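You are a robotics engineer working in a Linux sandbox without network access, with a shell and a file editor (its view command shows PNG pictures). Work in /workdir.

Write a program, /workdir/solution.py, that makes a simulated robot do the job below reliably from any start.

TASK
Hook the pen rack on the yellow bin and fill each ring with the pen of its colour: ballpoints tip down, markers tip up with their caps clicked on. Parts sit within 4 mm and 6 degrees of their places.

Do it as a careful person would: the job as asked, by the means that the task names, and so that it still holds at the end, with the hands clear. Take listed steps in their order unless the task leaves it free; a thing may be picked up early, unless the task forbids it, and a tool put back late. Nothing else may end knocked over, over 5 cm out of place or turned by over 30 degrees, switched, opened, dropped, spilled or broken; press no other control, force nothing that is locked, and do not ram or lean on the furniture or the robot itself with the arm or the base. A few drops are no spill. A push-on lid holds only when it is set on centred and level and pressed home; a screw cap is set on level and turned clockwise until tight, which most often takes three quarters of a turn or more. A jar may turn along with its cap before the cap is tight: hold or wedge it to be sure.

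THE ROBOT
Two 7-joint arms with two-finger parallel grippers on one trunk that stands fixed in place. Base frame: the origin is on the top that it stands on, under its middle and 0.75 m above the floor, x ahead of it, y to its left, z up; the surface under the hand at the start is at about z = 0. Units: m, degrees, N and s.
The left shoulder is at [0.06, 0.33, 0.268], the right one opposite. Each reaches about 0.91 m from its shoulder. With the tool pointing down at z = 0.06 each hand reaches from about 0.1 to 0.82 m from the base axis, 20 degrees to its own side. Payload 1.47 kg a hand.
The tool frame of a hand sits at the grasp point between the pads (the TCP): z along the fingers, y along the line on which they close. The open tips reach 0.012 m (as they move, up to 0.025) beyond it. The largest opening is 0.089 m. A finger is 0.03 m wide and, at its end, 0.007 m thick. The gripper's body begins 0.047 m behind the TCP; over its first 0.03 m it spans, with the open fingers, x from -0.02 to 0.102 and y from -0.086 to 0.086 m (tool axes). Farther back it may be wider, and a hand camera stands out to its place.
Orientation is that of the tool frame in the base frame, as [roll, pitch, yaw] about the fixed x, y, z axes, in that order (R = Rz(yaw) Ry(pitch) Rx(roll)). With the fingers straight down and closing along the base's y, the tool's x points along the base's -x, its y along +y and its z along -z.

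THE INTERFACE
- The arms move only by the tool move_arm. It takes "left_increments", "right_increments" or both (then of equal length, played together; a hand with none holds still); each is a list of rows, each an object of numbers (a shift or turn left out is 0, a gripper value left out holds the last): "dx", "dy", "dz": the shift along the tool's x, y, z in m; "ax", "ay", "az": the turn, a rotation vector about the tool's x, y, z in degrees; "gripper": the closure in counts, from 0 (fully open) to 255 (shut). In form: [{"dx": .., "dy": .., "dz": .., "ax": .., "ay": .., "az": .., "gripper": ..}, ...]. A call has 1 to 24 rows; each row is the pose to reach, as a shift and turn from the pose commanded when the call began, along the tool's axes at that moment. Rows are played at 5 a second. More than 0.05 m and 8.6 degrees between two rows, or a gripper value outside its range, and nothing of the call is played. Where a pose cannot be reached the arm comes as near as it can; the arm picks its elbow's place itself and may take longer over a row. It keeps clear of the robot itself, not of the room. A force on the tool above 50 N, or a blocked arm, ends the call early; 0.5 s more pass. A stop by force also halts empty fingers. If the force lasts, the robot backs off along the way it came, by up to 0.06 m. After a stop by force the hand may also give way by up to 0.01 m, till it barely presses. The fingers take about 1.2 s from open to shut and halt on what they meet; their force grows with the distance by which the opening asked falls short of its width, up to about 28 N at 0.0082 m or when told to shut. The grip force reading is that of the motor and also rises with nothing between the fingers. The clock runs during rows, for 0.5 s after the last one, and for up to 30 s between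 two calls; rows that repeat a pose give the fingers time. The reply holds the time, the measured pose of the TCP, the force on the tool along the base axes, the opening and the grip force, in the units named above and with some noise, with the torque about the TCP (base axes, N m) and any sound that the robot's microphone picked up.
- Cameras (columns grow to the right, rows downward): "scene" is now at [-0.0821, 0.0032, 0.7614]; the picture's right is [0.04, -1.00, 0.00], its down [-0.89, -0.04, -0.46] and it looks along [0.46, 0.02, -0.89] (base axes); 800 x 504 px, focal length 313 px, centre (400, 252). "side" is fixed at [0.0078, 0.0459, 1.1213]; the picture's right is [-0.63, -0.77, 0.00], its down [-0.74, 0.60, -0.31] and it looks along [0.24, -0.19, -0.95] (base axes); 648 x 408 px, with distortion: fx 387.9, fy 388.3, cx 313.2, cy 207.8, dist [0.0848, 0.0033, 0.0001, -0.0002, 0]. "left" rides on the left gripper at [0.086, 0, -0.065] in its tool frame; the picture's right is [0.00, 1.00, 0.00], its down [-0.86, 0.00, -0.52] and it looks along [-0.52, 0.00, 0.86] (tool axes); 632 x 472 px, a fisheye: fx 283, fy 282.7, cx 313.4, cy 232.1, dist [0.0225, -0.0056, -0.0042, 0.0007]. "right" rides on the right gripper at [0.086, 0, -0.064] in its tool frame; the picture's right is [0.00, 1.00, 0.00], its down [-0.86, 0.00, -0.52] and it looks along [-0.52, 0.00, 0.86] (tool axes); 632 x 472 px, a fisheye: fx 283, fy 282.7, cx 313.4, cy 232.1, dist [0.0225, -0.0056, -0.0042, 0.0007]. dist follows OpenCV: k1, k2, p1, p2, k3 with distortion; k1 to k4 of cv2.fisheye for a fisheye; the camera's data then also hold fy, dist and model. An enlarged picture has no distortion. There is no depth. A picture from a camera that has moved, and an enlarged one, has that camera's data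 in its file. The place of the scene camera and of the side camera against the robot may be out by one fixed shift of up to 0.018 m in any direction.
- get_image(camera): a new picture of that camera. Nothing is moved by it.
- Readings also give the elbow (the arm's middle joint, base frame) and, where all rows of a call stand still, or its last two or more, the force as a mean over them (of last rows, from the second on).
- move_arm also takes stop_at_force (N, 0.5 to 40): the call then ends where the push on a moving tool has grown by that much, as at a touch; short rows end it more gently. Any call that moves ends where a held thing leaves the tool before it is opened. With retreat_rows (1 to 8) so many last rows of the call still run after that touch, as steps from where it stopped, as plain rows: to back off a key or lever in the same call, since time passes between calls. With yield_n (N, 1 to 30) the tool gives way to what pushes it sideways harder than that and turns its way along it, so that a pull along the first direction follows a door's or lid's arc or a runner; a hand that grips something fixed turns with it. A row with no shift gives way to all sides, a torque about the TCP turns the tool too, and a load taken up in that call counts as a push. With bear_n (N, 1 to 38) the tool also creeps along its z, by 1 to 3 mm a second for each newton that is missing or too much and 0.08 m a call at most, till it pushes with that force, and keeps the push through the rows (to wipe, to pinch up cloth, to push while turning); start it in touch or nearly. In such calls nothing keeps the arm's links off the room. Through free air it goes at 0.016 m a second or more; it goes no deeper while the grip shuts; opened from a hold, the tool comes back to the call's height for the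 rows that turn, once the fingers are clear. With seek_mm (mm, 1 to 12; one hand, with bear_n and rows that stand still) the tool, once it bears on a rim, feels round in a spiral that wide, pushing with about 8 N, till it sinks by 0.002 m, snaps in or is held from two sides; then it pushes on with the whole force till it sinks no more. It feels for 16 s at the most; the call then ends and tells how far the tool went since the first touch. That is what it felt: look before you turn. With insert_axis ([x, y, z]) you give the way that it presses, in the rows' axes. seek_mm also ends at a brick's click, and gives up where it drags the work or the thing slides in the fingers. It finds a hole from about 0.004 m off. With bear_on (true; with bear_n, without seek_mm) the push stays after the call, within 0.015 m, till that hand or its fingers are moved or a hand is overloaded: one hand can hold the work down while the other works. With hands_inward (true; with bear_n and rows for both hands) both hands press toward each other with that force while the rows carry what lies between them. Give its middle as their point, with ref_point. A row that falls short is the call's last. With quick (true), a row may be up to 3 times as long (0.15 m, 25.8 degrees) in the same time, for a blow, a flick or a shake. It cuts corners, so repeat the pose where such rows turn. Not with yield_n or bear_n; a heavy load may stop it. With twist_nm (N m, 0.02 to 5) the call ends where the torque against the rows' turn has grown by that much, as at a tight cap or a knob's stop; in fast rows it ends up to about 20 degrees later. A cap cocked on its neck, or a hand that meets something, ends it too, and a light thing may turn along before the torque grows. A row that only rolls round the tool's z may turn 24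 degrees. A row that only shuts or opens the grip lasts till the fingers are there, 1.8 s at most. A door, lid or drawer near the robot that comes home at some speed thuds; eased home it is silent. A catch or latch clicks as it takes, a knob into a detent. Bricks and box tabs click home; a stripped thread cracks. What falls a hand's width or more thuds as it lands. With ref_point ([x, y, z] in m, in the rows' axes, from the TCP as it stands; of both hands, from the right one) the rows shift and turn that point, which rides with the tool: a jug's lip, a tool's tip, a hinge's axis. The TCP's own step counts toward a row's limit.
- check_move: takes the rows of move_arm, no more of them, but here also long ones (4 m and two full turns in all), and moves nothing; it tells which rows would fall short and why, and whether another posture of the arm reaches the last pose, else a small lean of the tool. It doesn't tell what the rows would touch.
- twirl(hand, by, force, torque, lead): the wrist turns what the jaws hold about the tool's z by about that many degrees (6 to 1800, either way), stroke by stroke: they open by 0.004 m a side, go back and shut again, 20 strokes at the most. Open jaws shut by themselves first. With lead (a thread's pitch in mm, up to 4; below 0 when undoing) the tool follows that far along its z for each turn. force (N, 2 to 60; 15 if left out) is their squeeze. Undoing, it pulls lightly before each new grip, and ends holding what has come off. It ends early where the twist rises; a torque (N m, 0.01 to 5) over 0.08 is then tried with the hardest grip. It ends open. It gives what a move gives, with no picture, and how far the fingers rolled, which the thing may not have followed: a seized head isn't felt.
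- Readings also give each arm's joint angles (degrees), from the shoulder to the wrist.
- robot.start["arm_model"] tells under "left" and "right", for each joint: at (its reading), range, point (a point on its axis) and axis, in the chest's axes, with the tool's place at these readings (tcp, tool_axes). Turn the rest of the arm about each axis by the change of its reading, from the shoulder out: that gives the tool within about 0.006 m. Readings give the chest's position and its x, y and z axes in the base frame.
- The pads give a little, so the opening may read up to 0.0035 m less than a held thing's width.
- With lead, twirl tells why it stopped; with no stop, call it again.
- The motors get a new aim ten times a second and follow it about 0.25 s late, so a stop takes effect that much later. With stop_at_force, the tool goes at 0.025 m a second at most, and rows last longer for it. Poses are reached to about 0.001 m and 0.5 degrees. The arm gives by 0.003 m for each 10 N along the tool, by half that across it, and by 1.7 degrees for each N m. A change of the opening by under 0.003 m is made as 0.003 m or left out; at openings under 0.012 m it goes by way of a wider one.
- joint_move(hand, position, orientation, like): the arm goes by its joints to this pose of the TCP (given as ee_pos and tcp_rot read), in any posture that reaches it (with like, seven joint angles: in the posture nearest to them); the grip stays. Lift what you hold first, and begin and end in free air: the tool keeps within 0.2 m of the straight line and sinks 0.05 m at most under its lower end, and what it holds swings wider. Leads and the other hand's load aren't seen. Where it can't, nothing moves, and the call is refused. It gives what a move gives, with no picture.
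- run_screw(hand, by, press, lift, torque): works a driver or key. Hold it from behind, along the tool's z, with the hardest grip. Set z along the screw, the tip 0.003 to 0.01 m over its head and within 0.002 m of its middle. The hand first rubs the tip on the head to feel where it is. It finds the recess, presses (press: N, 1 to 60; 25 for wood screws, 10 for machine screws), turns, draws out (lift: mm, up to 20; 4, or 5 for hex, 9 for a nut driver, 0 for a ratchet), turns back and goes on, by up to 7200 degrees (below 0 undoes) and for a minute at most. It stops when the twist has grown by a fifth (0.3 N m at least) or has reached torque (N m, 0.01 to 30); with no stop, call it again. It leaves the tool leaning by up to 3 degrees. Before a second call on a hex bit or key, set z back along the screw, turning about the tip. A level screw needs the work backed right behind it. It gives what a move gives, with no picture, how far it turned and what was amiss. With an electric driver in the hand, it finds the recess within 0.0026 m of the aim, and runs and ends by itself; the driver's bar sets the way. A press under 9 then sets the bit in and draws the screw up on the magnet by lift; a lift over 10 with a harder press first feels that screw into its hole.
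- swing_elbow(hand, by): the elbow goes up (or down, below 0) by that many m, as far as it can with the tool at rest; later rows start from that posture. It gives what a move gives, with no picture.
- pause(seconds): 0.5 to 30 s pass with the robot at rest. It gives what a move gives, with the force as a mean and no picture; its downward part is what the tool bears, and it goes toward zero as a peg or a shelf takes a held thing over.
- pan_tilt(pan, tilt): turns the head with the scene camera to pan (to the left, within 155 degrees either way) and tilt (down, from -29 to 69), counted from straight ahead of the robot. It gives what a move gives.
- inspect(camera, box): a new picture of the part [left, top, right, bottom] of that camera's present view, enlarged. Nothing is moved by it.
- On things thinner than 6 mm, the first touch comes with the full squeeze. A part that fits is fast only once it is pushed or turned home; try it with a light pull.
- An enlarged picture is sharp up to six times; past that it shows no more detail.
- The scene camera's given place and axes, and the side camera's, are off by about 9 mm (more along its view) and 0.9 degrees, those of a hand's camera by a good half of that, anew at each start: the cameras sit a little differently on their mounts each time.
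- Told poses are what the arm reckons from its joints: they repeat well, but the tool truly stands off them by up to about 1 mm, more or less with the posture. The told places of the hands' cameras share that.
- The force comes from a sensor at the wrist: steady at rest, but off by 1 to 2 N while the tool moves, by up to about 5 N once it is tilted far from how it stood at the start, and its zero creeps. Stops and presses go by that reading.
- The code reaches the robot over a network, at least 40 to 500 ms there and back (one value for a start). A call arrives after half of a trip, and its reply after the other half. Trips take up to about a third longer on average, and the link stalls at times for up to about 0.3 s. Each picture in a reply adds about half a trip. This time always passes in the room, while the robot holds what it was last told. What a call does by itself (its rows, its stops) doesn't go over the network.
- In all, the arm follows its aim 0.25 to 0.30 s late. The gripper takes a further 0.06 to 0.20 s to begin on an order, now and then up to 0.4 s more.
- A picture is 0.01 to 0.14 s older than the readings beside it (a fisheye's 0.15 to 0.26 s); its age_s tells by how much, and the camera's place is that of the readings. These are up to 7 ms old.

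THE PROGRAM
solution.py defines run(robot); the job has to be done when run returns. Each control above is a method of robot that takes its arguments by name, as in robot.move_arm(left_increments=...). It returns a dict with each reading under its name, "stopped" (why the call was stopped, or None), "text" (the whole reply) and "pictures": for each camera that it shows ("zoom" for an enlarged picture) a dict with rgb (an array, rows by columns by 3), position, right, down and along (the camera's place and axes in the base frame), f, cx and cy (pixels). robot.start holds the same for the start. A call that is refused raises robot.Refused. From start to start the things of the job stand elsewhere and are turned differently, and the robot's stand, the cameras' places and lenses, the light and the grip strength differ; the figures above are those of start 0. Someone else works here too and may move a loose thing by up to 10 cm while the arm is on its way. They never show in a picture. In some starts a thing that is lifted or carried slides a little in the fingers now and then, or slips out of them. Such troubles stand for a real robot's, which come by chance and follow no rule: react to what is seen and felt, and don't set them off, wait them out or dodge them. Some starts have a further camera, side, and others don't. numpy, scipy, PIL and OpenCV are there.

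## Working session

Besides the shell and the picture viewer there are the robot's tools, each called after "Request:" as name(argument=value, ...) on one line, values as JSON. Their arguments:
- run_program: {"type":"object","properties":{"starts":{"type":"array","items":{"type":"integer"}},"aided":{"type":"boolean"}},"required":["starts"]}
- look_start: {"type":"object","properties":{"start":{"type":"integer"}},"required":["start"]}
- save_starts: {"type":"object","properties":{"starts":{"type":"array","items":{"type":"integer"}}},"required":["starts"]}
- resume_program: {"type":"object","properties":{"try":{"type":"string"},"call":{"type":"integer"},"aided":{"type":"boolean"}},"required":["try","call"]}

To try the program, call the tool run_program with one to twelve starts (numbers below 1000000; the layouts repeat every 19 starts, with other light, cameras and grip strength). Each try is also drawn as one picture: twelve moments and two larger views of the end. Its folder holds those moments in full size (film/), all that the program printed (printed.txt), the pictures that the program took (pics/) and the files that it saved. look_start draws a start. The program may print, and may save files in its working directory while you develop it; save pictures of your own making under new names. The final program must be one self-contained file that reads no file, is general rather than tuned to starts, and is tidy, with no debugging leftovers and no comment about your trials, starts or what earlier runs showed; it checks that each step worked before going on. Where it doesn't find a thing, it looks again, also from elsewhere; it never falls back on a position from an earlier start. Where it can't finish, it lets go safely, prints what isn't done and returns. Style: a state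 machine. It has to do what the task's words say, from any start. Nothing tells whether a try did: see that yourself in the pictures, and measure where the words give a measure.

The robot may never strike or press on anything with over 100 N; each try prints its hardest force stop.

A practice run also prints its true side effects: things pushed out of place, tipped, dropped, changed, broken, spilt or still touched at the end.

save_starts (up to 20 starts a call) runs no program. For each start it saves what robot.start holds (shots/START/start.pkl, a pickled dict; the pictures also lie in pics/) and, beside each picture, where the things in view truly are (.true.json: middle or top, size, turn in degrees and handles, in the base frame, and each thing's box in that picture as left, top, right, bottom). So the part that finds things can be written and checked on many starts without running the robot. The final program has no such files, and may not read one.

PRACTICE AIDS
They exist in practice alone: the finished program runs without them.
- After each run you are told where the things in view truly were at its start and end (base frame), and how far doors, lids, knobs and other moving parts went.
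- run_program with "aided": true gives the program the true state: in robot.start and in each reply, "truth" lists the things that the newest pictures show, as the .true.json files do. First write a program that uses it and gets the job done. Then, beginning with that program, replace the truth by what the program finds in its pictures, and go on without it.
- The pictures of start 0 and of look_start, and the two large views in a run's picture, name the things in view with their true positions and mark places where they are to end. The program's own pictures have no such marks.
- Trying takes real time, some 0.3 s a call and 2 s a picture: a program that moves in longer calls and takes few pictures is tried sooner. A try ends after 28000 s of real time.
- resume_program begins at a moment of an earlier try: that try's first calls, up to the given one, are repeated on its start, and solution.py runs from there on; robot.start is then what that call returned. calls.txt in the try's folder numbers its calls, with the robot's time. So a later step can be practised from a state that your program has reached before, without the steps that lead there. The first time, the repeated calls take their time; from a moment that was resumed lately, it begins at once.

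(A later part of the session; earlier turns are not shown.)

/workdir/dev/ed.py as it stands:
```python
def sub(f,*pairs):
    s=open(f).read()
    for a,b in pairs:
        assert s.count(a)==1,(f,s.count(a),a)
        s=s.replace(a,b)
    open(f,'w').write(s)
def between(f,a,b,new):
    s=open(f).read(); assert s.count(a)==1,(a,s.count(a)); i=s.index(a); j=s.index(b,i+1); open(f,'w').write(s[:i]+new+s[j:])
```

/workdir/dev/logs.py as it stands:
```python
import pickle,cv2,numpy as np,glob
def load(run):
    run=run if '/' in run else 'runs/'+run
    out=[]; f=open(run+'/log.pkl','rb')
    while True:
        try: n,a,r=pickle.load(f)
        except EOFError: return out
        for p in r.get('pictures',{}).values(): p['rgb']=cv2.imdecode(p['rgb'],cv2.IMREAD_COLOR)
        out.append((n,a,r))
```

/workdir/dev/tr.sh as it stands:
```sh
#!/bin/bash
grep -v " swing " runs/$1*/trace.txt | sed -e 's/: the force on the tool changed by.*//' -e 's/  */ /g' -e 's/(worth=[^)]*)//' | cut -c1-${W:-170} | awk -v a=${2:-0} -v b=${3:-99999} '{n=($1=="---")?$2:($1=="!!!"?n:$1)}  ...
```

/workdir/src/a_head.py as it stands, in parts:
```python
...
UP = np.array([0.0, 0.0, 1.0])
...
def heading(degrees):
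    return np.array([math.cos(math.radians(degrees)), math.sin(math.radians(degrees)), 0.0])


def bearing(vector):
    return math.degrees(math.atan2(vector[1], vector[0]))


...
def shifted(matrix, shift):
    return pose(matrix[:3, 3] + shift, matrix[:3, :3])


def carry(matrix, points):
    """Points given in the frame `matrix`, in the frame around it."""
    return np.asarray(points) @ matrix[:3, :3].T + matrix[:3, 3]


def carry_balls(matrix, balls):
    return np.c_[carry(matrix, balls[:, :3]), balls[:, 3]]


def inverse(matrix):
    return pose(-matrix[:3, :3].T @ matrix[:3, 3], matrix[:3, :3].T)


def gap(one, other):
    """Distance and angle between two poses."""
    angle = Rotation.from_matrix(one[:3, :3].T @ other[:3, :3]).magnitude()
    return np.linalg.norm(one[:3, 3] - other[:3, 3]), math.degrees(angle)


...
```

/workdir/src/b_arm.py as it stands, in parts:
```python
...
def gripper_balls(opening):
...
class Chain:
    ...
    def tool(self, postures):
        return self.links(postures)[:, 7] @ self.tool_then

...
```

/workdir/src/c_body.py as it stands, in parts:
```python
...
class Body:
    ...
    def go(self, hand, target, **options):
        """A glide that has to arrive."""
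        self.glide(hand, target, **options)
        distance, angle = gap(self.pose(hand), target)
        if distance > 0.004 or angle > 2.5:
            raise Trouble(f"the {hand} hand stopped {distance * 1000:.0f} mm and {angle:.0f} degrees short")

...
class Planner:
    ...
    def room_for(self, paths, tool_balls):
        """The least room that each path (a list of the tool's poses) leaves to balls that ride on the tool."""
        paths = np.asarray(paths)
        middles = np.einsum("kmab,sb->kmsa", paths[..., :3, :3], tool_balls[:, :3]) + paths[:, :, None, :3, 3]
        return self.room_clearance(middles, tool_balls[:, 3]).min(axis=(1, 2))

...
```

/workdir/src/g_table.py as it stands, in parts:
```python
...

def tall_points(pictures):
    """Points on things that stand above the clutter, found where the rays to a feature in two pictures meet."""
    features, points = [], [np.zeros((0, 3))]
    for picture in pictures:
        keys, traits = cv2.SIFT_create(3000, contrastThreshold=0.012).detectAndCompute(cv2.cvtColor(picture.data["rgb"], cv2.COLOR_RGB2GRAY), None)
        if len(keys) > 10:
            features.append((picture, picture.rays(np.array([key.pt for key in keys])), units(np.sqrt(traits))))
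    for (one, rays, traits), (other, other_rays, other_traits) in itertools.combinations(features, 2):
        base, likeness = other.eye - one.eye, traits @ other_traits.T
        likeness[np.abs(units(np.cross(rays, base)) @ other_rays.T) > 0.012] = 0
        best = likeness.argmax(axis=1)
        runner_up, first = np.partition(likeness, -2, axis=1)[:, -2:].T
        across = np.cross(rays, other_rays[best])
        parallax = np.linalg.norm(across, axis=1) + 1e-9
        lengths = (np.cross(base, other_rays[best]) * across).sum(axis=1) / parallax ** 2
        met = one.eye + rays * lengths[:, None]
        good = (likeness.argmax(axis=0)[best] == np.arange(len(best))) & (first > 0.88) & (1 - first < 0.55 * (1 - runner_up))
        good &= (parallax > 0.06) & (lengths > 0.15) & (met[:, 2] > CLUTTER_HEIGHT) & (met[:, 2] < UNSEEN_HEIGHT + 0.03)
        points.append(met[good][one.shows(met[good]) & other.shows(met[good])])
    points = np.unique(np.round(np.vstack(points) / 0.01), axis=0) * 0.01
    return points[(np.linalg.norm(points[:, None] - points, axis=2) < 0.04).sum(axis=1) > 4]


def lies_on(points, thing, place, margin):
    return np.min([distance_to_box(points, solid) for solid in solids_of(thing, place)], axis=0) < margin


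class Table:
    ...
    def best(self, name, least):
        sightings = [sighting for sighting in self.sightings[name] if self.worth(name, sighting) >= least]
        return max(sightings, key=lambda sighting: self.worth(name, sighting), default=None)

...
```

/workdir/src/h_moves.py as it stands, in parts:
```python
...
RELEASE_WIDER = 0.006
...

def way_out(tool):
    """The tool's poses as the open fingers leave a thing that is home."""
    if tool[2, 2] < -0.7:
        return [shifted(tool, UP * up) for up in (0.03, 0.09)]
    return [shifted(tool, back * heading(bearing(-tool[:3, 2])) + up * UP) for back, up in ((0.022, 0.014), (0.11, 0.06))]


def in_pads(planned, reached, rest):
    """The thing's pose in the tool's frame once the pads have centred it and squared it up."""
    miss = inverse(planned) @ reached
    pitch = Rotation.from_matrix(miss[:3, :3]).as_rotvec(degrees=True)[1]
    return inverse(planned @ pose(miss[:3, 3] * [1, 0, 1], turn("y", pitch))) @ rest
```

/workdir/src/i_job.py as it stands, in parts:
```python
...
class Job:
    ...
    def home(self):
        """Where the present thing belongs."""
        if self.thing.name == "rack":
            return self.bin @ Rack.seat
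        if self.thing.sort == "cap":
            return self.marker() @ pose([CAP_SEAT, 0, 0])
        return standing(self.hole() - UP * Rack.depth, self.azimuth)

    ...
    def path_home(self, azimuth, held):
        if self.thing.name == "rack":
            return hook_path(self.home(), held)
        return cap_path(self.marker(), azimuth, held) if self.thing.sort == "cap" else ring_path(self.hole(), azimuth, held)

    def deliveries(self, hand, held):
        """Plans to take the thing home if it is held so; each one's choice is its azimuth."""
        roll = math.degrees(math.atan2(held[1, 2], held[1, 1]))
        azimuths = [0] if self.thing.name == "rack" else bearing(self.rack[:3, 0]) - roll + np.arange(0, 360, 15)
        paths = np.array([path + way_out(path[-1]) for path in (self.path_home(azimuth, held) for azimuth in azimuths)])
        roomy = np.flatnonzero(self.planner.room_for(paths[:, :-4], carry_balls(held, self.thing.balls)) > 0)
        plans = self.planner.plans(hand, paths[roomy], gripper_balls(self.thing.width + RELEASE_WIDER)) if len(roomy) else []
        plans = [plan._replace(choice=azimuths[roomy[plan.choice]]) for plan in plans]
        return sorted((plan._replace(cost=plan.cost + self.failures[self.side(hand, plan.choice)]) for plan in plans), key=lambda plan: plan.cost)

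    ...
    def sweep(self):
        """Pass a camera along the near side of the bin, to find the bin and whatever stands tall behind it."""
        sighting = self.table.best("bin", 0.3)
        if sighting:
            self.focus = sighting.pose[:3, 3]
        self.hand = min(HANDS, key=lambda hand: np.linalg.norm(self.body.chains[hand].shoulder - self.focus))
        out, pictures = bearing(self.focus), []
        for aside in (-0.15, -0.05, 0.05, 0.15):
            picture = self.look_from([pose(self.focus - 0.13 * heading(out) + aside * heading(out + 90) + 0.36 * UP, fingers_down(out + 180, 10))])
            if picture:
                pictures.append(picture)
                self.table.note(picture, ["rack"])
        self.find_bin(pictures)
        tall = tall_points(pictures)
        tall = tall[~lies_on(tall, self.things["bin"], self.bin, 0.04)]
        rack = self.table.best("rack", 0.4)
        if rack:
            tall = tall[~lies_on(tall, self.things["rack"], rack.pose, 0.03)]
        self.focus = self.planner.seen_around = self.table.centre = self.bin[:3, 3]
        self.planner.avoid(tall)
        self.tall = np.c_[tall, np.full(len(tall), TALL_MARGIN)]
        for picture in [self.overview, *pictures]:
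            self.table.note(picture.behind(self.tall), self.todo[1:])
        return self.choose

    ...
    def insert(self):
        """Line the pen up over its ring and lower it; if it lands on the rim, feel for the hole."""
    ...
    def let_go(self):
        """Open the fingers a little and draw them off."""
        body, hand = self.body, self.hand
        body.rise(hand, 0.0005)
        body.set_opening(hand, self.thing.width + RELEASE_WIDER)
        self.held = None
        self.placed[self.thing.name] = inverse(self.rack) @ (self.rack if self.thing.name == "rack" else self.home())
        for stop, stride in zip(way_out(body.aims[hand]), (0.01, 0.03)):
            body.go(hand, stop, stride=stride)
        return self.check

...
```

```bash
cd /workdir; cat dev/ed.py; python3 - <<'E'
import sys; sys.path.insert(0,'dev')
from ed import *
sub('src/g_table.py',
('''def tall_points(pictures):
    """Points on things that stand above the clutter, found where the rays to a feature in two pictures meet."""''',
'''def tall_points(pictures, known):
    """Points on things that stand above the clutter, found where the rays to a feature in two pictures meet.
    Stray points are left out, and so are those round the known things (thing, place)."""'''),
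('''    return points[(np.linalg.norm(points[:, None] - points, axis=2) < 0.04).sum(axis=1) > 4]
''','''    for thing, place in known:
        local, corners = carry(inverse(place), points)[:, :2], np.vstack(thing.boxes)[:, :2]
        points = points[((local < corners.min(axis=0) - 0.04) | (local > corners.max(axis=0) + 0.04)).any(axis=1)]
    return points[(np.linalg.norm(points[:, None] - points, axis=2) < 0.04).sum(axis=1) > 4]
'''),
('''    """The tool's poses as the open fingers leave a thing that is home."""''','''    """The tool's poses as the open fingers leave a thing that is home; from the side, level at first, to pass under a clip."""'''),
('((0.022, 0.014), (0.11, 0.06))]','((0.018, 0.002), (0.03, 0.018), (0.11, 0.06))]'))
sub('src/i_job.py',
('''        tall = tall_points(pictures)
        tall = tall[~lies_on(tall, self.things["bin"], self.bin, 0.04)]
        rack = self.table.best("rack", 0.4)
        if rack:
            tall = tall[~lies_on(tall, self.things["rack"], rack.pose, 0.03)]
''','''        rack = self.table.best("rack", 0.4)
        tall = tall_points(pictures, [(self.things["bin"], self.bin)] + ([(self.things["rack"], rack.pose)] if rack else []))
'''),
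('''        paths = np.array([path + way_out(path[-1]) for path in (self.path_home(azimuth, held) for azimuth in azimuths)])
        roomy = np.flatnonzero(self.planner.room_for(paths[:, :-4], carry_balls(held, self.thing.balls)) > 0)
        plans = self.planner.plans(hand, paths[roomy], gripper_balls(self.thing.width + RELEASE_WIDER)) if len(roomy) else []
''','''        paths = [self.path_home(azimuth, held) for azimuth in azimuths]
        roomy = np.flatnonzero(self.planner.room_for([path[:-2] for path in paths], carry_balls(held, self.thing.balls)) > 0)
        paths = [paths[index] + way_out(paths[index][-1]) for index in roomy]
        plans = self.planner.plans(hand, paths, gripper_balls(self.thing.width + RELEASE_WIDER)) if paths else []
'''),
('''        for stop, stride in zip(way_out(body.aims[hand]), (0.01, 0.03)):
            body.go(hand, stop, stride=stride)
''','''        for stop in way_out(body.aims[hand]):
            body.go(hand, stop, stride=gap(body.aims[hand], stop)[0] / 2.9)
'''))
E
python3 dev/build.py; (FROM= OMP_NUM_THREADS=1 timeout 500 python3 -W ignore dev/feas.py 0 1 3 5 7 > /tmp/f1.txt 2>&1 &  OMP_NUM_THREADS=1 timeout 500 python3 -W ignore dev/feas.py 8 9 11 17 4 > /tmp/f2.txt 2>&1; wait); cut -c1-250 /tmp/f1.txt /tmp/f2.txt
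```

```text
def sub(f,*pairs):
    s=open(f).read()
    for a,b in pairs:
        assert s.count(a)==1,(f,s.count(a),a)
        s=s.replace(a,b)
    open(f,'w').write(s)
def between(f,a,b,new):
    s=open(f).read(); assert s.count(a)==1,(a,s.count(a)); i=s.index(a); j=s.index(b,i+1); open(f,'w').write(s[:i]+new+s[j:])
0 rac:l-90 bla:l0@126 tea:l22@-180 ora:r22@6 pur:r22@0 oraC:r0@-30 purC:r0@-30 red:l16@-75 whi:r9@15 blu:r9@0 cle:lrake21 cle:r9@-12 67 30
1 rac:l-90 bla:l12@156 tea:r22@4 ora:l12@154 pur:l22@-171 oraC:r0@-30 purC:r0@165 red:r0@12 whi:r9@15 blu:r16@0 cle:rrake21 cle:r9@-15 60 29
3 rac:r90 bla:l12@165 tea:l22@-180 ora:l12@154 pur:l12@-176 oraC:r0@-15 purC:r0@-45 red:r0@15 whi:r9@15 blu:r16@15 cle:lrake21 cle:r16@0 59 28
5 rac:l90 bla:l0@146 tea:l0@-150 ora:l12@161 pur:l12@-180 oraC:l0@0 purC:l0@-45 red:l0@15 whi:l9@15 blu:l9@0 cle:lpinch cle:SET_DOWN cle:l9@-15 59 28
7 rac:r90 bla:r0@-124 tea:r12@0 ora:r22@11 pur:r22@0 oraC:r0@-45 purC:r0@-30 red:r0@15 whi:r9@15 blu:r16@0 cle:lrake21 cle:r0 cle:SET_DOWN cle:r9@-15 46 26
8 rac:l90 bla:l0@-159 tea:l0@-165 ora:rrelay ora:SET_DOWN ora:lrelay ora:SET_DOWN ora:l0@165 pur:l12@-180 oraC:l0@15 purC:l0@-45 red:l9@15 whi:lrelay whi:SET_DOWN whi:l0@15 blu:l9@0 NUDGE19 cle:l9@-18 74 34
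9 rac:l90 bla:l12@165 tea:lrelay tea:SET_DOWN tea:l0@165 ora:l12@154 pur:l12@-180 oraC:l0@-105 purC:l0@-75 red:r0@15 whi:r9@0 blu:l0 blu:SET_DOWN blu:r9@0 cle:lrake21 cle:r0@-15 71 36
11 rac:l-90 bla:l0@141 tea:r22@15 ora:rrelay ora:SET_DOWN ora:l0@165 pur:l22@-180 oraC:r0@15 purC:r0@-105 red:r0@15 whi:r9@0 blu:r9@0 cle:lrake21 cle:r9@-18 73 38
17 rac:r-90 bla:r12@161 tea:lrelay tea:SET_DOWN tea:l0@-150 ora:r0@165 pur:r0@-180 oraC:r0@-165 purC:r0@-180 red:r9@-75 whi:r16@-27 blu:r16@-30 cle:rrake21 cle:r0@-30 57 27
4 rac:l-90 bla:l12@156 tea:r22@-6 ora:l0@150 pur:l12@-176 oraC:r0@-15 purC:r-12@-75 red:r0@15 whi:r9@0 blu:r16@18 cle:lrake21 cle:r9@-15 60 24Traceback (most recent call last):
  File "<stdin>", line 3, in <module>
  File "/workdir/dev/ed.py", line 4, in sub
    assert s.count(a)==1,(f,s.count(a),a)
           ^^^^^^^^^^^^^
AssertionError: ('src/g_table.py', 0, '    """The tool\'s poses as the open fingers leave a thing that is home."""')
```

```bash
cd /workdir; python3 - <<'E'
import sys; sys.path.insert(0,'dev')
from ed import *
sub('src/g_table.py',
('''def tall_points(pictures):
    """Points on things that stand above the clutter, found where the rays to a feature in two pictures meet."""''',
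'''def tall_points(pictures, known):
    """Points on things that stand above the clutter, found where the rays to a feature in two pictures meet.
    Stray points are left out, and so are those round the known things (thing, place)."""'''),
('''    return points[(np.linalg.norm(points[:, None] - points, axis=2) < 0.04).sum(axis=1) > 4]
''','''    for thing, place in known:
        local, corners = carry(inverse(place), points)[:, :2], np.vstack(thing.boxes)[:, :2]
        points = points[((local < corners.min(axis=0) - 0.04) | (local > corners.max(axis=0) + 0.04)).any(axis=1)]
    return points[(np.linalg.norm(points[:, None] - points, axis=2) < 0.04).sum(axis=1) > 4]
'''))
sub('src/h_moves.py',
('''    """The tool's poses as the open fingers leave a thing that is home."""''','''    """The tool's poses as the open fingers leave a thing that is home; from the side, level at first, to pass under a clip."""'''),
('((0.022, 0.014), (0.11, 0.06))]','((0.018, 0.002), (0.03, 0.018), (0.11, 0.06))]'))
sub('src/i_job.py',
('''        tall = tall_points(pictures)
        tall = tall[~lies_on(tall, self.things["bin"], self.bin, 0.04)]
        rack = self.table.best("rack", 0.4)
        if rack:
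            tall = tall[~lies_on(tall, self.things["rack"], rack.pose, 0.03)]
''','''        rack = self.table.best("rack", 0.4)
        tall = tall_points(pictures, [(self.things["bin"], self.bin)] + ([(self.things["rack"], rack.pose)] if rack else []))
'''),
('''        paths = np.array([path + way_out(path[-1]) for path in (self.path_home(azimuth, held) for azimuth in azimuths)])
        roomy = np.flatnonzero(self.planner.room_for(paths[:, :-4], carry_balls(held, self.thing.balls)) > 0)
        plans = self.planner.plans(hand, paths[roomy], gripper_balls(self.thing.width + RELEASE_WIDER)) if len(roomy) else []
''','''        paths = [self.path_home(azimuth, held) for azimuth in azimuths]
        roomy = np.flatnonzero(self.planner.room_for([path[:-2] for path in paths], carry_balls(held, self.thing.balls)) > 0)
        paths = [paths[index] + way_out(paths[index][-1]) for index in roomy]
        plans = self.planner.plans(hand, paths, gripper_balls(self.thing.width + RELEASE_WIDER)) if paths else []
'''),
('''        for stop, stride in zip(way_out(body.aims[hand]), (0.01, 0.03)):
            body.go(hand, stop, stride=stride)
''','''        for stop in way_out(body.aims[hand]):
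            body.go(hand, stop, stride=gap(body.aims[hand], stop)[0] / 2.9)
'''))
E
python3 dev/build.py; (OMP_NUM_THREADS=1 timeout 500 python3 -W ignore dev/feas.py 0 1 3 5 7 > /tmp/f1.txt 2>&1 &  OMP_NUM_THREADS=1 timeout 500 python3 -W ignore dev/feas.py 8 9 11 17 4 > /tmp/f2.txt 2>&1; wait); cut -c1-250 /tmp/f1.txt /tmp/f2.txt
```

```text
0 rac:l-90 bla:l0@126 tea:l22@-180 ora:r12 ora:SET_DOWN ora:l12@150 pur:l22@-176 oraC:r0@-15 purC:r0@-45 red:l9@-72 whi:r9@15 blu:r9@0 cle:lrake21 cle:r9@-18 80 38
1 rac:l-90 bla:l12@156 tea:r22@19 ora:l12@150 pur:l22@-171 oraC:r0@0 purC:r0@120 red:l16 red[the left arm found no way] whi:r0@0 blu:r16@0 cle:rrake21 cle:r0@-15 61 47
3 rac:r90 bla:l12@165 tea:l22@-180 ora:l12@154 pur:l12@-176 oraC:r0@0 purC:r0@-45 red:r9@15 whi:r9@15 blu:r9@0 cle:lrake21 cle:r9@-12 62 26
5 rac:l90 bla:l0@161 tea:l0@-150 ora:l22@176 pur:l12@-180 oraC:l0@-15 purC:l0@-30 red:l9@15 whi:l16@0 blu:l9@0 cle:lpinch cle:SET_DOWN cle:l9@-30 55 27
7 rac:r90 bla:l12@156 tea:r12@4 ora:l22@146 pur:l22@-176 oraC:r0@-45 purC:r0@-30 red:r0@15 whi:r9@0 blu:r16@15 cle:lrake21 cle:r9@-15 68 21
8 rac:l90 bla:l0@-159 tea:l0@-150 ora:rrelay ora:SET_DOWN ora:lrelay ora:SET_DOWN ora:l0@165 pur:l12@-180 oraC:l0@30 purC:l0@-45 red:l9@30 whi:lrelay whi:SET_DOWN whi:l0@0 blu:l0@0 NUDGE18 cle:l16@-18 70 36
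9 rac:l90 bla:l12@150 tea:lrelay tea:SET_DOWN tea:l12@150 ora:l12@150 pur:l12@-180 oraC:l0@-120 purC:l0@-75 red:r0@15 whi:r9@15 blu:l0 blu:SET_DOWN blu:r9@0 cle:lrake21 cle:r0@-15 68 33
11 rac:l-90 bla:l0@141 tea:r22@19 ora:rrelay ora:SET_DOWN ora:l12@165 pur:l22@-180 oraC:r0@15 purC:r0@-90 red:r0@15 whi:r9@0 blu:r9@0 cle:lrake21 cle:r16@0 71 30
17 rac:r-90 bla:r12@161 tea:lrelay tea:SET_DOWN tea:l12@-150 ora:r0@150 pur:r0@-180 oraC:r0@-180 purC:r0@-180 red:r9@-75 whi:r16@-30 blu:r16@-30 cle:rrake21 cle:r0@-30 56 19
4 rac:l-90 bla:l12@156 tea:l0@174 ora:l0@150 pur:l12@-176 oraC:r0@0 purC:r-12@-105 red:r0@15 whi:r9@15 blu:r16@18 cle:lrake21 cle:r16@-15 58 19
```

```bash
cd /workdir; python3 - <<'E'
import sys; sys.path.insert(0,'dev')
from ed import *
between('src/h_moves.py','def way_out(tool):','def in_pads','''def way_out(tool, thing):
    """The tool's poses as the open fingers leave a thing that is home. From a ballpoint they go level at first, under its clip."""
    if tool[2, 2] < -0.7:
        return [shifted(tool, UP * up) for up in (0.03, 0.09)]
    stops = ((0.014, 0.002), (0.026, 0.016), (0.11, 0.06)) if thing.sort == "ballpoint" else ((0.022, 0.014), (0.11, 0.06))
    return [shifted(tool, back * heading(bearing(-tool[:3, 2])) + up * UP) for back, up in stops]


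''')
sub('src/i_job.py',('way_out(paths[index][-1])','way_out(paths[index][-1], self.thing)'),('way_out(body.aims[hand])','way_out(body.aims[hand], self.thing)'))
E
grep -n way_out dev/*.py; python3 dev/build.py
```

```text
dev/diag.py:18:        paths=np.array([p+way_out(p[-1]) for p in (J.path_home(a,held) for a in az)])
dev/feas.py:39:                for T in P+way_out(P[-1]): jump(J,T)
```

Request:
run_program(starts=[4,9], aided=true)

```text
start 4: the program ran to its end; ended at 857 s after 474 calls; force stops 0; side effects: none; picture: runs/030_start4/film.png
truly, at the start (base frame, m): pen rack middle [0.448, 0.149, 0.038], turned 117.0 degrees; permanent marker middle [0.242, 0.104, 0.009], turned 17.0 degrees; chart marker middle [0.27, -0.243, 0.008], turned -175.0 degrees; chart marker middle [0.257, -0.285, 0.008], turned -179.0 degrees; chart marker middle [0.204, 0.3, 0.009], turned -91.0 degrees; ballpoint pen middle [0.303, 0.232, 0.005], turned -171.0 degrees; ballpoint pen middle [0.2, -0.078, 0.005], turned -179.0 degrees; ballpoint pen middle [0.456, 0.308, 0.005], turned -87.0 degrees; ballpoint pen middle [0.241, -0.129, 0.005], turned 1.0 degrees; marker cap middle [0.474, -0.267, 0.021], turned 60.0 degrees; marker cap middle [0.488, -0.186, 0.021], turned 7.0 degrees; parts bin middle [0.381, -0.086, 0.055], turned -89.0 degrees; marker cap middle [0.258, 0.052, 0.01], turned 17.0 degrees; clear pen button middle [0.244, -0.199, 0.005], slid to -0.0 (shut 0.0, open 0.005); marker cap middle [0.203, 0.246, 0.009], turned -91.0 degrees; jack carrier middle [0.33, -0.38, 0.023], turned -90.0 degrees
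truly, at the end (base frame, m): pen rack middle [0.409, -0.069, 0.106], turned -94.0 degrees; permanent marker middle [0.357, -0.044, 0.14], turned 50.0 degrees; chart marker middle [0.392, -0.046, 0.14], turned -106.0 degrees; chart marker middle [0.428, -0.049, 0.14], turned 85.0 degrees; chart marker middle [0.463, -0.052, 0.14], turned -82.0 degrees; ballpoint pen middle [0.358, -0.103, 0.137], turned 101.0 degrees; ballpoint pen middle [0.392, -0.106, 0.137], turned 101.0 degrees; ballpoint pen middle [0.425, -0.107, 0.137], turned 87.0 degrees; ballpoint pen middle [0.458, -0.11, 0.137], turned 131.0 degrees; marker cap middle [0.392, -0.046, 0.194], turned 101.0 degrees; marker cap middle [0.428, -0.049, 0.194], turned 59.0 degrees
truly, parts that move: clear pen button slides from 0 (shut) to 5 (open) mm: -0 at the start, -0 to -0 on the way, -0 at the end; white pen button slides from 0 (shut) to 5 (open) mm: -0 at the start, -0 to -0 on the way, -0 at the end; cable box lid turns from 0 (shut) to 105 (open) degrees: -0 at the start, -0 to -0 on the way, -0 at the end; red pen button slides from 0 (shut) to 5 (open) mm: -0 at the start, -0 to -0 on the way, -0 at the end; blue pen button slides from 0 (shut) to 5 (open) mm: -0 at the start, -0 to -0 on the way, -0 at the end
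purple cap: it is not in the fingers
The rack is on the bin and all pens are in it.
sim 857 s, real 1378 s, calls 474

start 9: the program ran to its end; ended at 1378 s after 712 calls; force stops 0; side effects: yellow bin tipped; teal marker/cap was dropped, not set down; picture: runs/030_start9/film.png
truly, at the start (base frame, m): pen rack middle [0.435, 0.176, 0.038], turned -91.0 degrees; permanent marker middle [0.239, 0.145, 0.009], turned 10.0 degrees; chart marker middle [0.206, -0.205, 0.008], turned 179.0 degrees; chart marker middle [0.249, -0.256, 0.008], turned -179.0 degrees; chart marker middle [0.18, 0.34, 0.009], turned -100.0 degrees; ballpoint pen middle [0.282, 0.244, 0.005], turned -178.0 degrees; ballpoint pen middle [0.178, -0.006, 0.005], turned 165.0 degrees; ballpoint pen middle [0.494, 0.332, 0.005], turned -96.0 degrees; ballpoint pen middle [0.261, -0.089, 0.005], turned 10.0 degrees; marker cap middle [0.5, 0.026, 0.021], turned 41.0 degrees; marker cap middle [0.41, -0.241, 0.021], turned -41.0 degrees; parts bin middle [0.381, -0.036, 0.055], turned -89.0 degrees; mains module middle [0.41, -0.33, 0.023], turned -90.0 degrees; marker cap middle [0.248, 0.092, 0.01], turned 10.0 degrees; jack carrier middle [0.33, -0.33, 0.023], turned -90.0 degrees; blue pen button middle [0.424, 0.339, 0.005], slid to -0.0 (shut 0.0, open 0.005)
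truly, at the end (base frame, m): pen rack middle [0.233, 0.277, 0.059], turned 86.0 degrees; permanent marker middle [0.102, 0.367, 0.009], turned -4.0 degrees; chart marker middle [0.231, 0.356, 0.009], turned -146.0 degrees; chart marker middle [0.253, 0.332, 0.025], turned 85.0 degrees; chart marker middle [0.286, 0.334, 0.025], turned 89.0 degrees; ballpoint pen middle [0.306, 0.301, 0.006], turned -70.0 degrees; ballpoint pen middle [0.181, -0.006, 0.005], turned 165.0 degrees; ballpoint pen middle [0.439, 0.174, 0.005], turned -136.0 degrees; ballpoint pen middle [0.439, 0.174, 0.016], turned 44.0 degrees; marker cap middle [0.5, 0.026, 0.021], turned 41.0 degrees; marker cap middle [0.255, 0.384, 0.013], turned 3.0 degrees
truly, parts that move: blue pen button slides from 0 (shut) to 5 (open) mm: -0 at the start, -0 to -0 on the way, -0 at the end; cable box lid turns from 0 (shut) to 105 (open) degrees: -0 at the start, -0 to -0 on the way, -0 at the end; red pen button slides from 0 (shut) to 5 (open) mm: -0 at the start, -0 to -0 on the way, -0 at the end; clear pen button slides from 0 (shut) to 5 (open) mm: -0 at the start, -0 to -0 on the way, -0 at the end; white pen button slides from 0 (shut) to 5 (open) mm: -0 at the start, -0 to -0 on the way, -0 at the end
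black: its ring is not to be seen
orange cap: the right arm found no way
orange cap: the left arm found no way
orange cap: the left arm found no way
orange cap: the left arm found no way
orange cap: the left arm found no way
orange cap: the left arm found no way
red: the right hand stopped 12 mm and 0 degrees short
red: the right hand stopped 12 mm and 0 degrees short
white: the bin is not to be seen
white: the bin is not to be seen
white: the bin is not to be seen
white: the bin is not to be seen
blue: the bin is not to be seen
blue: the bin is not to be seen
blue: the bin is not to be seen
red: the right hand stopped 12 mm and 0 degrees short
red: the right hand stopped 11 mm and 0 degrees short
red: the right hand stopped 12 mm and 0 degrees short
red: the right hand stopped 12 mm and 0 degrees short
red: the right hand stopped 12 mm and 0 degrees short
red: the right hand stopped 12 mm and 0 degrees short
red: the right hand stopped 11 mm and 0 degrees short
clear: the bin is not to be seen
clear: the bin is not to be seen
clear: the bin is not to be seen
Not done: orange cap, white, blue, red, clear.
sim 1378 s, real 3097 s, calls 712
```

```bash
cd /workdir; sed -i 's/way_out(p\[-1\])/way_out(p[-1],J.thing)/' dev/diag.py; sed -i 's/way_out(P\[-1\])/way_out(P[-1],J.thing)/' dev/feas.py; W=180 dev/tr.sh 030_start9 0 420 | grep -v " choose \| find \| grip \| match \| touch\| stopped stopped in row [0-9]* ([a-z]* hand)$" | sed -n 1,215p
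```

```text
--- 0 t=0 real=0 survey None
--- 6 t=12 real=15 sweep None
 19 bin <[381.9 -37.2 0. ] rv[ 0. 0. -89.5] yaw-89.5> 0.9725
--- 19 t=28 real=53 approach rack right
 19 sighting <[433.8 164. 46. ] rv[ -0. -0. -92.] yaw-92.0> 0.9114 (np.float64(0.48653336633130084), 'right', -90)
--- 20 t=44 real=65 examine rack right
 24 rest <[435. 166.3 46. ] rv[ -0. -0. -90.7] yaw-90.7> 0.9427
--- 24 t=48 real=75 grasp rack right
--- 27 t=54 real=82 lift rack right
--- 28 t=56 real=85 bring rack right
 28 deliveries [(cost=0.1738 hand=right choice=0) (cost=0.3792 hand=right choice=0) (cost=1.2137 hand=right choice=0)]
--- 29 t=58 real=89 hook rack right
 31 hold <[0.3 1.1 0.7] rv[-0. 0.1 0.2] yaw0.2> 0.8576
 31 bin <[380.6 -36.4 0. ] rv[ 0. 0. -89.4] yaw-89.4> 1.0000
 37 height -0.0010
--- 37 t=70 real=109 let_go rack right
--- 41 t=75 real=115 check rack right
 43 bin <[379.9 -33.9 0. ] rv[ 0. 0. -88.6] yaw-88.6> 0.9384
 43 check <[-0.6 1.8 -0.8] rv[-0. -0.1 -1.1] yaw-1.1> 0.7734
--- 43 t=76 real=118 approach black right
 43 sighting <[230.5 211.6 8.8] rv[ 0. 0. -84.] yaw-84.0> 0.9317 (np.float64(1.4073752409702407), 'right', 12)
--- 44 t=84 real=127 examine black right
 48 rest <[227.7 211.9 8.8] rv[ 0. 0. -80.3] yaw-80.3> 0.7640 <[251.8 69.6 8.8] rv[ 0. 0. 99.5] yaw99.5> 0.6180
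--- 48 t=89 real=138 grasp black right
--- 53 t=98 real=148 lift black right
--- 54 t=100 real=151 bring black right
 54 deliveries [(cost=0.7944 hand=right choice=-59.6621) (cost=0.8318 hand=right choice=-59.6621) (cost=0.9281 hand=right choice=-44.6621)]
--- 56 t=108 real=166 insert black right
 58 rack <[380.1 22.1 114. ] rv[ 0. 0. -89.3] yaw-89.3> 0.9798 1.0000
 58 hold <[0. 0. 0.] rv[ 0.1 -0. 0.3] yaw0.3> 0.6707
 63 rack <[384.7 18.7 114. ] rv[ 0. 0. -87.3] yaw-87.3> 0.3824 0.0000
!!! black: its ring is not to be seen
--- 63 t=113 real=180 recover black right
--- 64 t=115 real=183 bring black right
 64 deliveries [(cost=0.4985 hand=right choice=-89.2368) (cost=0.5114 hand=right choice=-44.2368) (cost=0.5703 hand=right choice=-44.2368)]
--- 65 t=117 real=186 insert black right
 67 rack <[379.7 22.1 114. ] rv[ 0. 0. -89.5] yaw-89.5> 0.9192 1.0000
 67 hold <[-0. 0.1 -0. ] rv[-0. -0. -0.1] yaw-0.1> 0.6727
 72 rack <[379.9 22.7 114. ] rv[ 0. 0. -89.6] yaw-89.6> 0.6207 0.6000
 75 depth [-0.0009 -0.0003 -0.0003]
 76 stopped stopped in row 2 (right hand): it sank and bears again, or is held from two sides; the commanded pose is now the measured one
 76 depth after seek [-0.001 0.0014 0.042 ]
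--- 76 t=136 real=221 let_go black right
--- 80 t=140 real=229 check black right
 82 rack <[380.8 21.7 114. ] rv[ 0. 0. -89.7] yaw-89.7> 0.9404 1.0000
 82 check <[-1.9 -0.2 -1.5] rv[ 0. 0. -0.] yaw-0.0> 1.0000
--- 82 t=141 real=233 approach teal right
 82 sighting <[194.3 410.1 8.8] rv[ -0. -0. -100.] yaw-100.0> 0.9279 (np.float64(15.72067401739554), 'left', 'relay')
--- 88 t=155 real=248 examine teal left
 92 rest <[192.1 407.8 8.8] rv[ -0. -0. -99.7] yaw-99.7> 0.8371 <[167.7 265.3 8.8] rv[ 0. 0. 80.2] yaw80.2> 0.6573
--- 92 t=159 real=259 grasp teal left
--- 97 t=168 real=269 lift teal left
--- 98 t=170 real=272 bring teal left
 98 deliveries []
--- 98 t=170 real=272 set_down teal left
 99 refused [ 63. -49. -68. 146. 146. -72. -75.] [ 24. -36. -23. 149. 88. -11. 23.]
 102 refused [ 36. -39. -38. 147. 109. -30. -12.] [ 24. -36. -23. 149. 88. -11. 23.]
 106 refused [ 22. -35. -22. 148. 91. -10. 20.] [-16. -23. 21. 151. 30. 51. 120.]
 109 set down <[384.8 227.3 8.8] rv[ 0. 0. -45.7] yaw-45.7> 1.7895
--- 114 t=194 real=312 approach teal left
 114 sighting <[384.8 227.3 8.8] rv[ 0. 0. -45.7] yaw-45.7> 1.0000 (np.float64(0.9858419388887849), 'left', 0)
--- 115 t=199 real=318 examine teal left
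 119 rest <[384.6 228.8 8.7] rv[ 0. 0. -45.] yaw-45.0> 0.9157 <[487.8 125.7 8.7] rv[ 0. 0. 135.] yaw135.0> 0.7360
--- 119 t=202 real=328 grasp teal left
--- 124 t=211 real=338 lift teal left
--- 125 t=213 real=341 bring teal left
 125 deliveries [(cost=0.5398 hand=left choice=75.2721) (cost=0.6637 hand=left choice=60.2721) (cost=0.6928 hand=left choice=-269.7279)]
--- 126 t=217 real=348 insert teal left
 128 rack <[380.9 20.4 114. ] rv[ 0. 0. -89.7] yaw-89.7> 0.8385 0.9367
 128 hold <[0. 0.1 0. ] rv[-0. 0. -0.2] yaw-0.2> 0.7326
 133 rack <[381. 20.8 114. ] rv[ 0. 0. -89.6] yaw-89.6> 0.9091 0.9646
 136 depth [-0.0003 -0.0003 0.042 ]
--- 136 t=230 real=372 let_go teal left
--- 140 t=234 real=379 check teal left
 142 rack <[381.1 21.5 114. ] rv[ 0. 0. -89.6] yaw-89.6> 0.8828 0.8785
 142 check <[ 0.1 0.1 -2.6] rv[-0. -1.5 0.1] yaw0.1> 0.9603
--- 142 t=236 real=383 approach orange left
 142 sighting <[ 135.9 -205.7 8.5] rv[0. 0. 0.] yaw0.0> 0.9687 (np.float64(1.0951165868740973), 'left', 12)
--- 144 t=244 real=392 examine orange left
 148 rest <[ 135. -205.5 8.5] rv[ 0. 0. -0.5] yaw-0.5> 0.8385 <[ 262.6 -206. 8.5] rv[ -0. -0. -179.9] yaw-179.9> 0.6522
--- 148 t=248 real=403 grasp orange left
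--- 153 t=256 real=411 lift orange left
--- 154 t=258 real=414 bring orange left
 154 deliveries [(cost=0.6862 hand=left choice=75.4438) (cost=0.7195 hand=left choice=75.4438) (cost=0.7266 hand=left choice=60.4438)]
--- 156 t=266 real=426 insert orange left
 158 rack <[381. 20.8 114. ] rv[ 0. 0. -89.4] yaw-89.4> 0.7786 1.0000
 158 hold <[ 0. 0.1 -0. ] rv[-0.1 0. -0.1] yaw-0.1> 0.6536
 163 rack <[381. 21.1 114. ] rv[ 0. 0. -89.6] yaw-89.6> 0.9182 1.0000
 166 depth [-0.0005 -0.0004 0.0441]
--- 166 t=278 real=448 let_go orange left
--- 170 t=283 real=454 check orange left
 172 rack <[380.9 21. 114. ] rv[ 0. 0. -89.6] yaw-89.6> 0.8683 0.9344
 172 check <[ 0.7 -0.2 -0.1] rv[-0. -0.4 0.2] yaw0.2> 0.9000
--- 172 t=284 real=457 approach purple left
 172 sighting <[ 180.1 -261.5 8.5] rv[0. 0. 4.] yaw4.0> 0.7506 (np.float64(1.294885460322921), 'left', 12)
--- 174 t=291 real=466 examine purple left
 178 rest <[ 178.1 -257.7 8.5] rv[0. 0. 0.9] yaw0.9> 0.6398 <[ 305.6 -255.3 8.5] rv[ -0. -0. -178.6] yaw-178.6> 0.5776
--- 178 t=295 real=475 grasp purple left
--- 183 t=304 real=483 lift purple left
--- 184 t=306 real=486 bring purple left
 184 deliveries [(cost=1.0296 hand=left choice=-269.6044) (cost=1.0345 hand=left choice=-269.6044) (cost=1.7980 hand=left choice=-269.6044)]
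--- 186 t=313 real=496 insert purple left
 188 rack <[380.9 21. 114. ] rv[ 0. 0. -89.7] yaw-89.7> 0.8220 1.0000
 188 hold <[ 0. 0.1 -0. ] rv[-0. 0. -0.1] yaw-0.1> 0.5752
 193 rack <[381.3 20.9 114. ] rv[ 0. 0. -89.6] yaw-89.6> 0.8421 0.9366
 196 depth [-0.0005 -0.0001 0.0446]
--- 196 t=325 real=518 let_go purple left
--- 200 t=330 real=524 check purple left
 202 rack <[381.1 20.8 114. ] rv[ 0. 0. -89.7] yaw-89.7> 0.8920 1.0000
 202 check <[ 0.2 0.5 -1.5] rv[ 0. -1. 0.] yaw0.0> 0.8704
--- 202 t=331 real=527 approach orange cap left
 202 sighting <[311.7 18.4 0. ] rv[ 85.2 -57.4 85.2] yaw112.0> 0.9514 []
--- 202 t=331 real=527 put_off orange cap left
--- 202 t=331 real=527 approach purple cap left
 202 sighting <[ 411.4 -240.4 0. ] rv[ 0. -90. 0.] yaw0.0> 0.9334 (np.float64(1.1163025535658524), 'left', 0)
--- 204 t=339 real=537 examine purple cap left
 208 rest <[ 410.6 -241.4 0. ] rv[ 0. -90. 0.] yaw0.0> 1.0000
--- 208 t=343 real=546 grasp purple cap left
--- 211 t=350 real=553 lift purple cap left
--- 212 t=352 real=557 bring purple cap left
 212 deliveries [(cost=0.3646 hand=left choice=195.3333) (cost=0.3784 hand=left choice=195.3333) (cost=0.3792 hand=left choice=210.3333)]
--- 213 t=354 real=561 press purple cap left
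 216 rack <[381.1 21.5 114. ] rv[ 0. 0. -89.7] yaw-89.7> 0.8478 0.9561
 216 hold <[ 0. 0. -0.] rv[ 0. 0. -0.] yaw-0.0> 0.8400
 216 marker <[397.7 51.7 72. ] rv[-69.3 -68.6 -68.5] yaw-16.1> 0.8772 [0.3997 0.0511 0.208 ]
 219 rack <[381.6 21.3 114. ] rv[ 0. 0. -89.8] yaw-89.8> 0.8534 0.8973
 219 hold <[-0. 0.1 -0. ] rv[ 0.1 0. -0. ] yaw-0.0> 0.7800
 219 marker <[398.1 51.4 72. ] rv[-69.4 -68.6 -68.6] yaw-11.7> 0.8837 [0.4001 0.051 0.208 ]
 222 pressed [ 0.0018 -0.0015 -0.0005] [-1.6 1.4 12.6] None
 223 pressed [ 0.0021 -0.0018 -0.0013] [-2.2 1.7 16.4] snap
--- 224 t=366 real=590 let_go purple cap left
--- 228 t=371 real=596 check purple cap left
 230 rack <[381.6 21.5 114. ] rv[ 0. 0. -89.6] yaw-89.6> 0.9194 0.9535
 230 check <[-1.7 0.2 -0. ] rv[-0. 0.2 -0.8] yaw-0.8> 1.0000
--- 230 t=372 real=599 approach orange cap left
 230 sighting <[311.7 18.4 0. ] rv[ 85.2 -57.4 85.2] yaw112.0> 0.9514 []
--- 230 t=372 real=599 approach orange cap left
 230 sighting <[452.9 30.9 8.8] rv[ 0. 0. 96.] yaw96.0> 0.8509 []
--- 230 t=372 real=599 approach orange cap left
 230 sighting <[ 267.9 -476.2 8.7] rv[ -0. -0. -140.] yaw-140.0> 0.7059 (np.float64(2.463378917553417), 'right', 12)
--- 237 t=395 real=627 examine orange cap right
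 241 rest <[ 240.5 -460.9 8.8] rv[0. 0. 0.3] yaw0.3> 0.6500 <[ 280.6 -461.1 8.8] rv[ 0. 0. 179.1] yaw179.1> 0.6000
--- 241 t=398 real=634 approach orange cap right
 241 sighting <[ 240.5 -460.9 8.8] rv[0. 0. 0.3] yaw0.3> 1.0000 (np.float64(1.8515588491970731), 'right', 22)
--- 245 t=407 real=644 examine orange cap right
 249 rest <[ 255.2 -464.3 0. ] rv[ 15.7 -89. 15.7] yaw20.0> 0.5667
--- 249 t=410 real=653 approach orange cap right
 249 sighting <[ 197.7 -472.1 8.8] rv[0. 0. 4.] yaw4.0> 0.9809 (np.float64(1.3095183052830535), 'right', 22)
--- 250 t=412 real=655 examine orange cap right
 254 rest <[ 246.9 -464. -0. ] rv[ 18.8 -88.6 18.8] yaw24.0> 0.4167
 254 look at [ 0. -0.6 0. ]
--- 258 t=420 real=671 approach orange cap right
 258 sighting <[-109.9 -111.6 8.8] rv[ 0. 0. 76.] yaw76.0> 0.6789 (np.float64(13.611462732401614), 'right', 'relay')
--- 260 t=433 real=690 examine orange cap right
--- 262 t=434 real=695 approach orange cap right
 262 sighting <[-123.6 -226.2 0. ] rv[ 73.7 -66.3 73.7] yaw96.0> 0.7495 (np.float64(1.4747595885955467), 'right', 0)
--- 266 t=452 real=719 examine orange cap right
 270 rest <[-140.1 -255.8 8.7] rv[ 0. 0. -8.7] yaw-8.7> 0.5000 <[ -98.1 -263. 8.7] rv[ 0. 0. 169.5] yaw169.5> 0.4333
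 270 look at [-0.2 -0.4 0. ]
--- 276 t=467 real=746 approach orange cap right
 276 sighting <[-218.3 -437.9 0. ] rv[118.7 -16.7 118.7] yaw164.0> 0.9037 []
 276 look at [-0.2 0.15 0. ]
!!! orange cap: the right arm found no way
--- 276 t=467 real=926 recover orange cap right
 277 look at [ 0.05 -0.35 0. ]
--- 277 t=499 real=949 approach orange cap right
 277 sighting <[-264.6 -496.2 0. ] rv[ 76.6 -64.3 76.6] yaw100.0> 0.9534 []
 277 look at [-0.2 -0.9 0. ]
 280 look at [ 0.2 -0.85 0. ]
--- 283 t=510 real=968 approach orange cap right
 283 sighting <[-188.2 -201.9 0. ] rv[104.1 -37.9 104.1] yaw140.0> 0.5355 (np.float64(3.044095464960032), 'right', 12)
--- 288 t=543 real=1016 examine orange cap right
--- 290 t=544 real=1021 approach orange cap right
 290 sighting <[-202. -266.2 0. ] rv[-18.8 -88.6 -18.8] yaw-24.0> 1.0373 (np.float64(4.748928012456532), 'right', 24)
--- 292 t=555 real=1033 examine orange cap right
 296 rest <[-224.4 -231.5 8.7] rv[ 0. 0. 16.7] yaw16.7> 0.2167 <[-185. -218.7 8.7] rv[ -0. -0. -156.9] yaw-156.9> 0.3000
--- 296 t=559 real=1041 approach orange cap right
 296 sighting <[-142.1 -154.4 0. ] rv[-106.7 -34.7 -106.7] yaw-144.0> 0.8286 (np.float64(1.8290213964731636), 'left', 0)
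!!! orange cap: the left arm found no way
--- 299 t=570 real=1264 recover orange cap left
--- 300 t=602 real=1287 approach orange cap left
 300 sighting <[-142.1 -154.4 0. ] rv[-106.7 -34.7 -106.7] yaw-144.0> 0.8286 (np.float64(1.2872910004383562), 'left', 0)
!!! orange cap: the left arm found no way
--- 300 t=602 real=1494 recover orange cap left
--- 301 t=633 real=1517 approach orange cap left
 301 sighting <[-142.1 -154.4 0. ] rv[-106.7 -34.7 -106.7] yaw-144.0> 0.8286 (np.float64(1.2983579126248797), 'left', 0)
!!! orange cap: the left arm found no way
--- 301 t=633 real=1717 recover orange cap left
--- 302 t=664 real=1738 approach orange cap left
 302 sighting <[-142.1 -154.4 0. ] rv[-106.7 -34.7 -106.7] yaw-144.0> 0.8286 (np.float64(1.3169093236880323), 'left', 0)
!!! orange cap: the left arm found no way
--- 302 t=664 real=1918 recover orange cap left
--- 303 t=695 real=1936 approach orange cap left
 303 sighting <[-142.1 -154.4 0. ] rv[-106.7 -34.7 -106.7] yaw-144.0> 0.8286 (np.float64(1.3106575407246572), 'left', 0)
!!! orange cap: the left arm found no way
--- 303 t=695 real=2114 recover orange cap left
--- 304 t=726 real=2129 give_up orange cap left
--- 304 t=726 real=2129 approach red left
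 304 sighting <[284. 182.1 5.2] rv[ 0. 0. 92.] yaw92.0> 0.8440 (np.float64(2.318498014264478), 'right', 0)
--- 307 t=732 real=2139 examine red right
 311 rest <[291.6 290.6 5.2] rv[ -0. -0. -147.9] yaw-147.9> 0.2095 <[178. 220.1 5.2] rv[ 0. 0. 28.3] yaw28.3> 0.2143
--- 311 t=736 real=2146 approach red right
 311 sighting <[ 310.5 -574. 5.2] rv[ 0. 0. -88.] yaw-88.0> 0.9158 (np.float64(13.443273891537771), 'right', 'relay')
--- 313 t=743 real=2152 examine red right
 317 rest <[ 312.8 -576. 5.2] rv[ -0. -0. -90.4] yaw-90.4> 0.4810 <[ 312.6 -723.2 5.2] rv[ 0. 0. 90.2] yaw90.2> 0.4429
 317 look at [ 0.65 -0.65 0. ]
 317 look at [ 0.6 -0.85 0. ]
 317 look at [ 0.65 -0.45 0. ]
 321 look at [ 0.75 -0.8 0. ]
--- 321 t=754 real=2171 approach red right
 321 sighting <[ 309.8 -573.6 5.2] rv[ 0. 0. -88.] yaw-88.0> 0.9318 (np.float64(13.312159526568031), 'right', 'relay')
--- 323 t=761 real=2179 examine red right
 327 rest <[ 313.1 -570.8 5.2] rv[ -0. -0. -90.5] yaw-90.5> 0.4429 <[ 312.9 -706.6 5.2] rv[ 0. 0. 90.3] yaw90.3> 0.5286
--- 327 t=764 real=2186 approach red right
 327 sighting <[ 312.9 -706.6 5.2] rv[ 0. 0. 90.3] yaw90.3> 1.0000 (np.float64(1.5074978613805783), 'right', 16)
```

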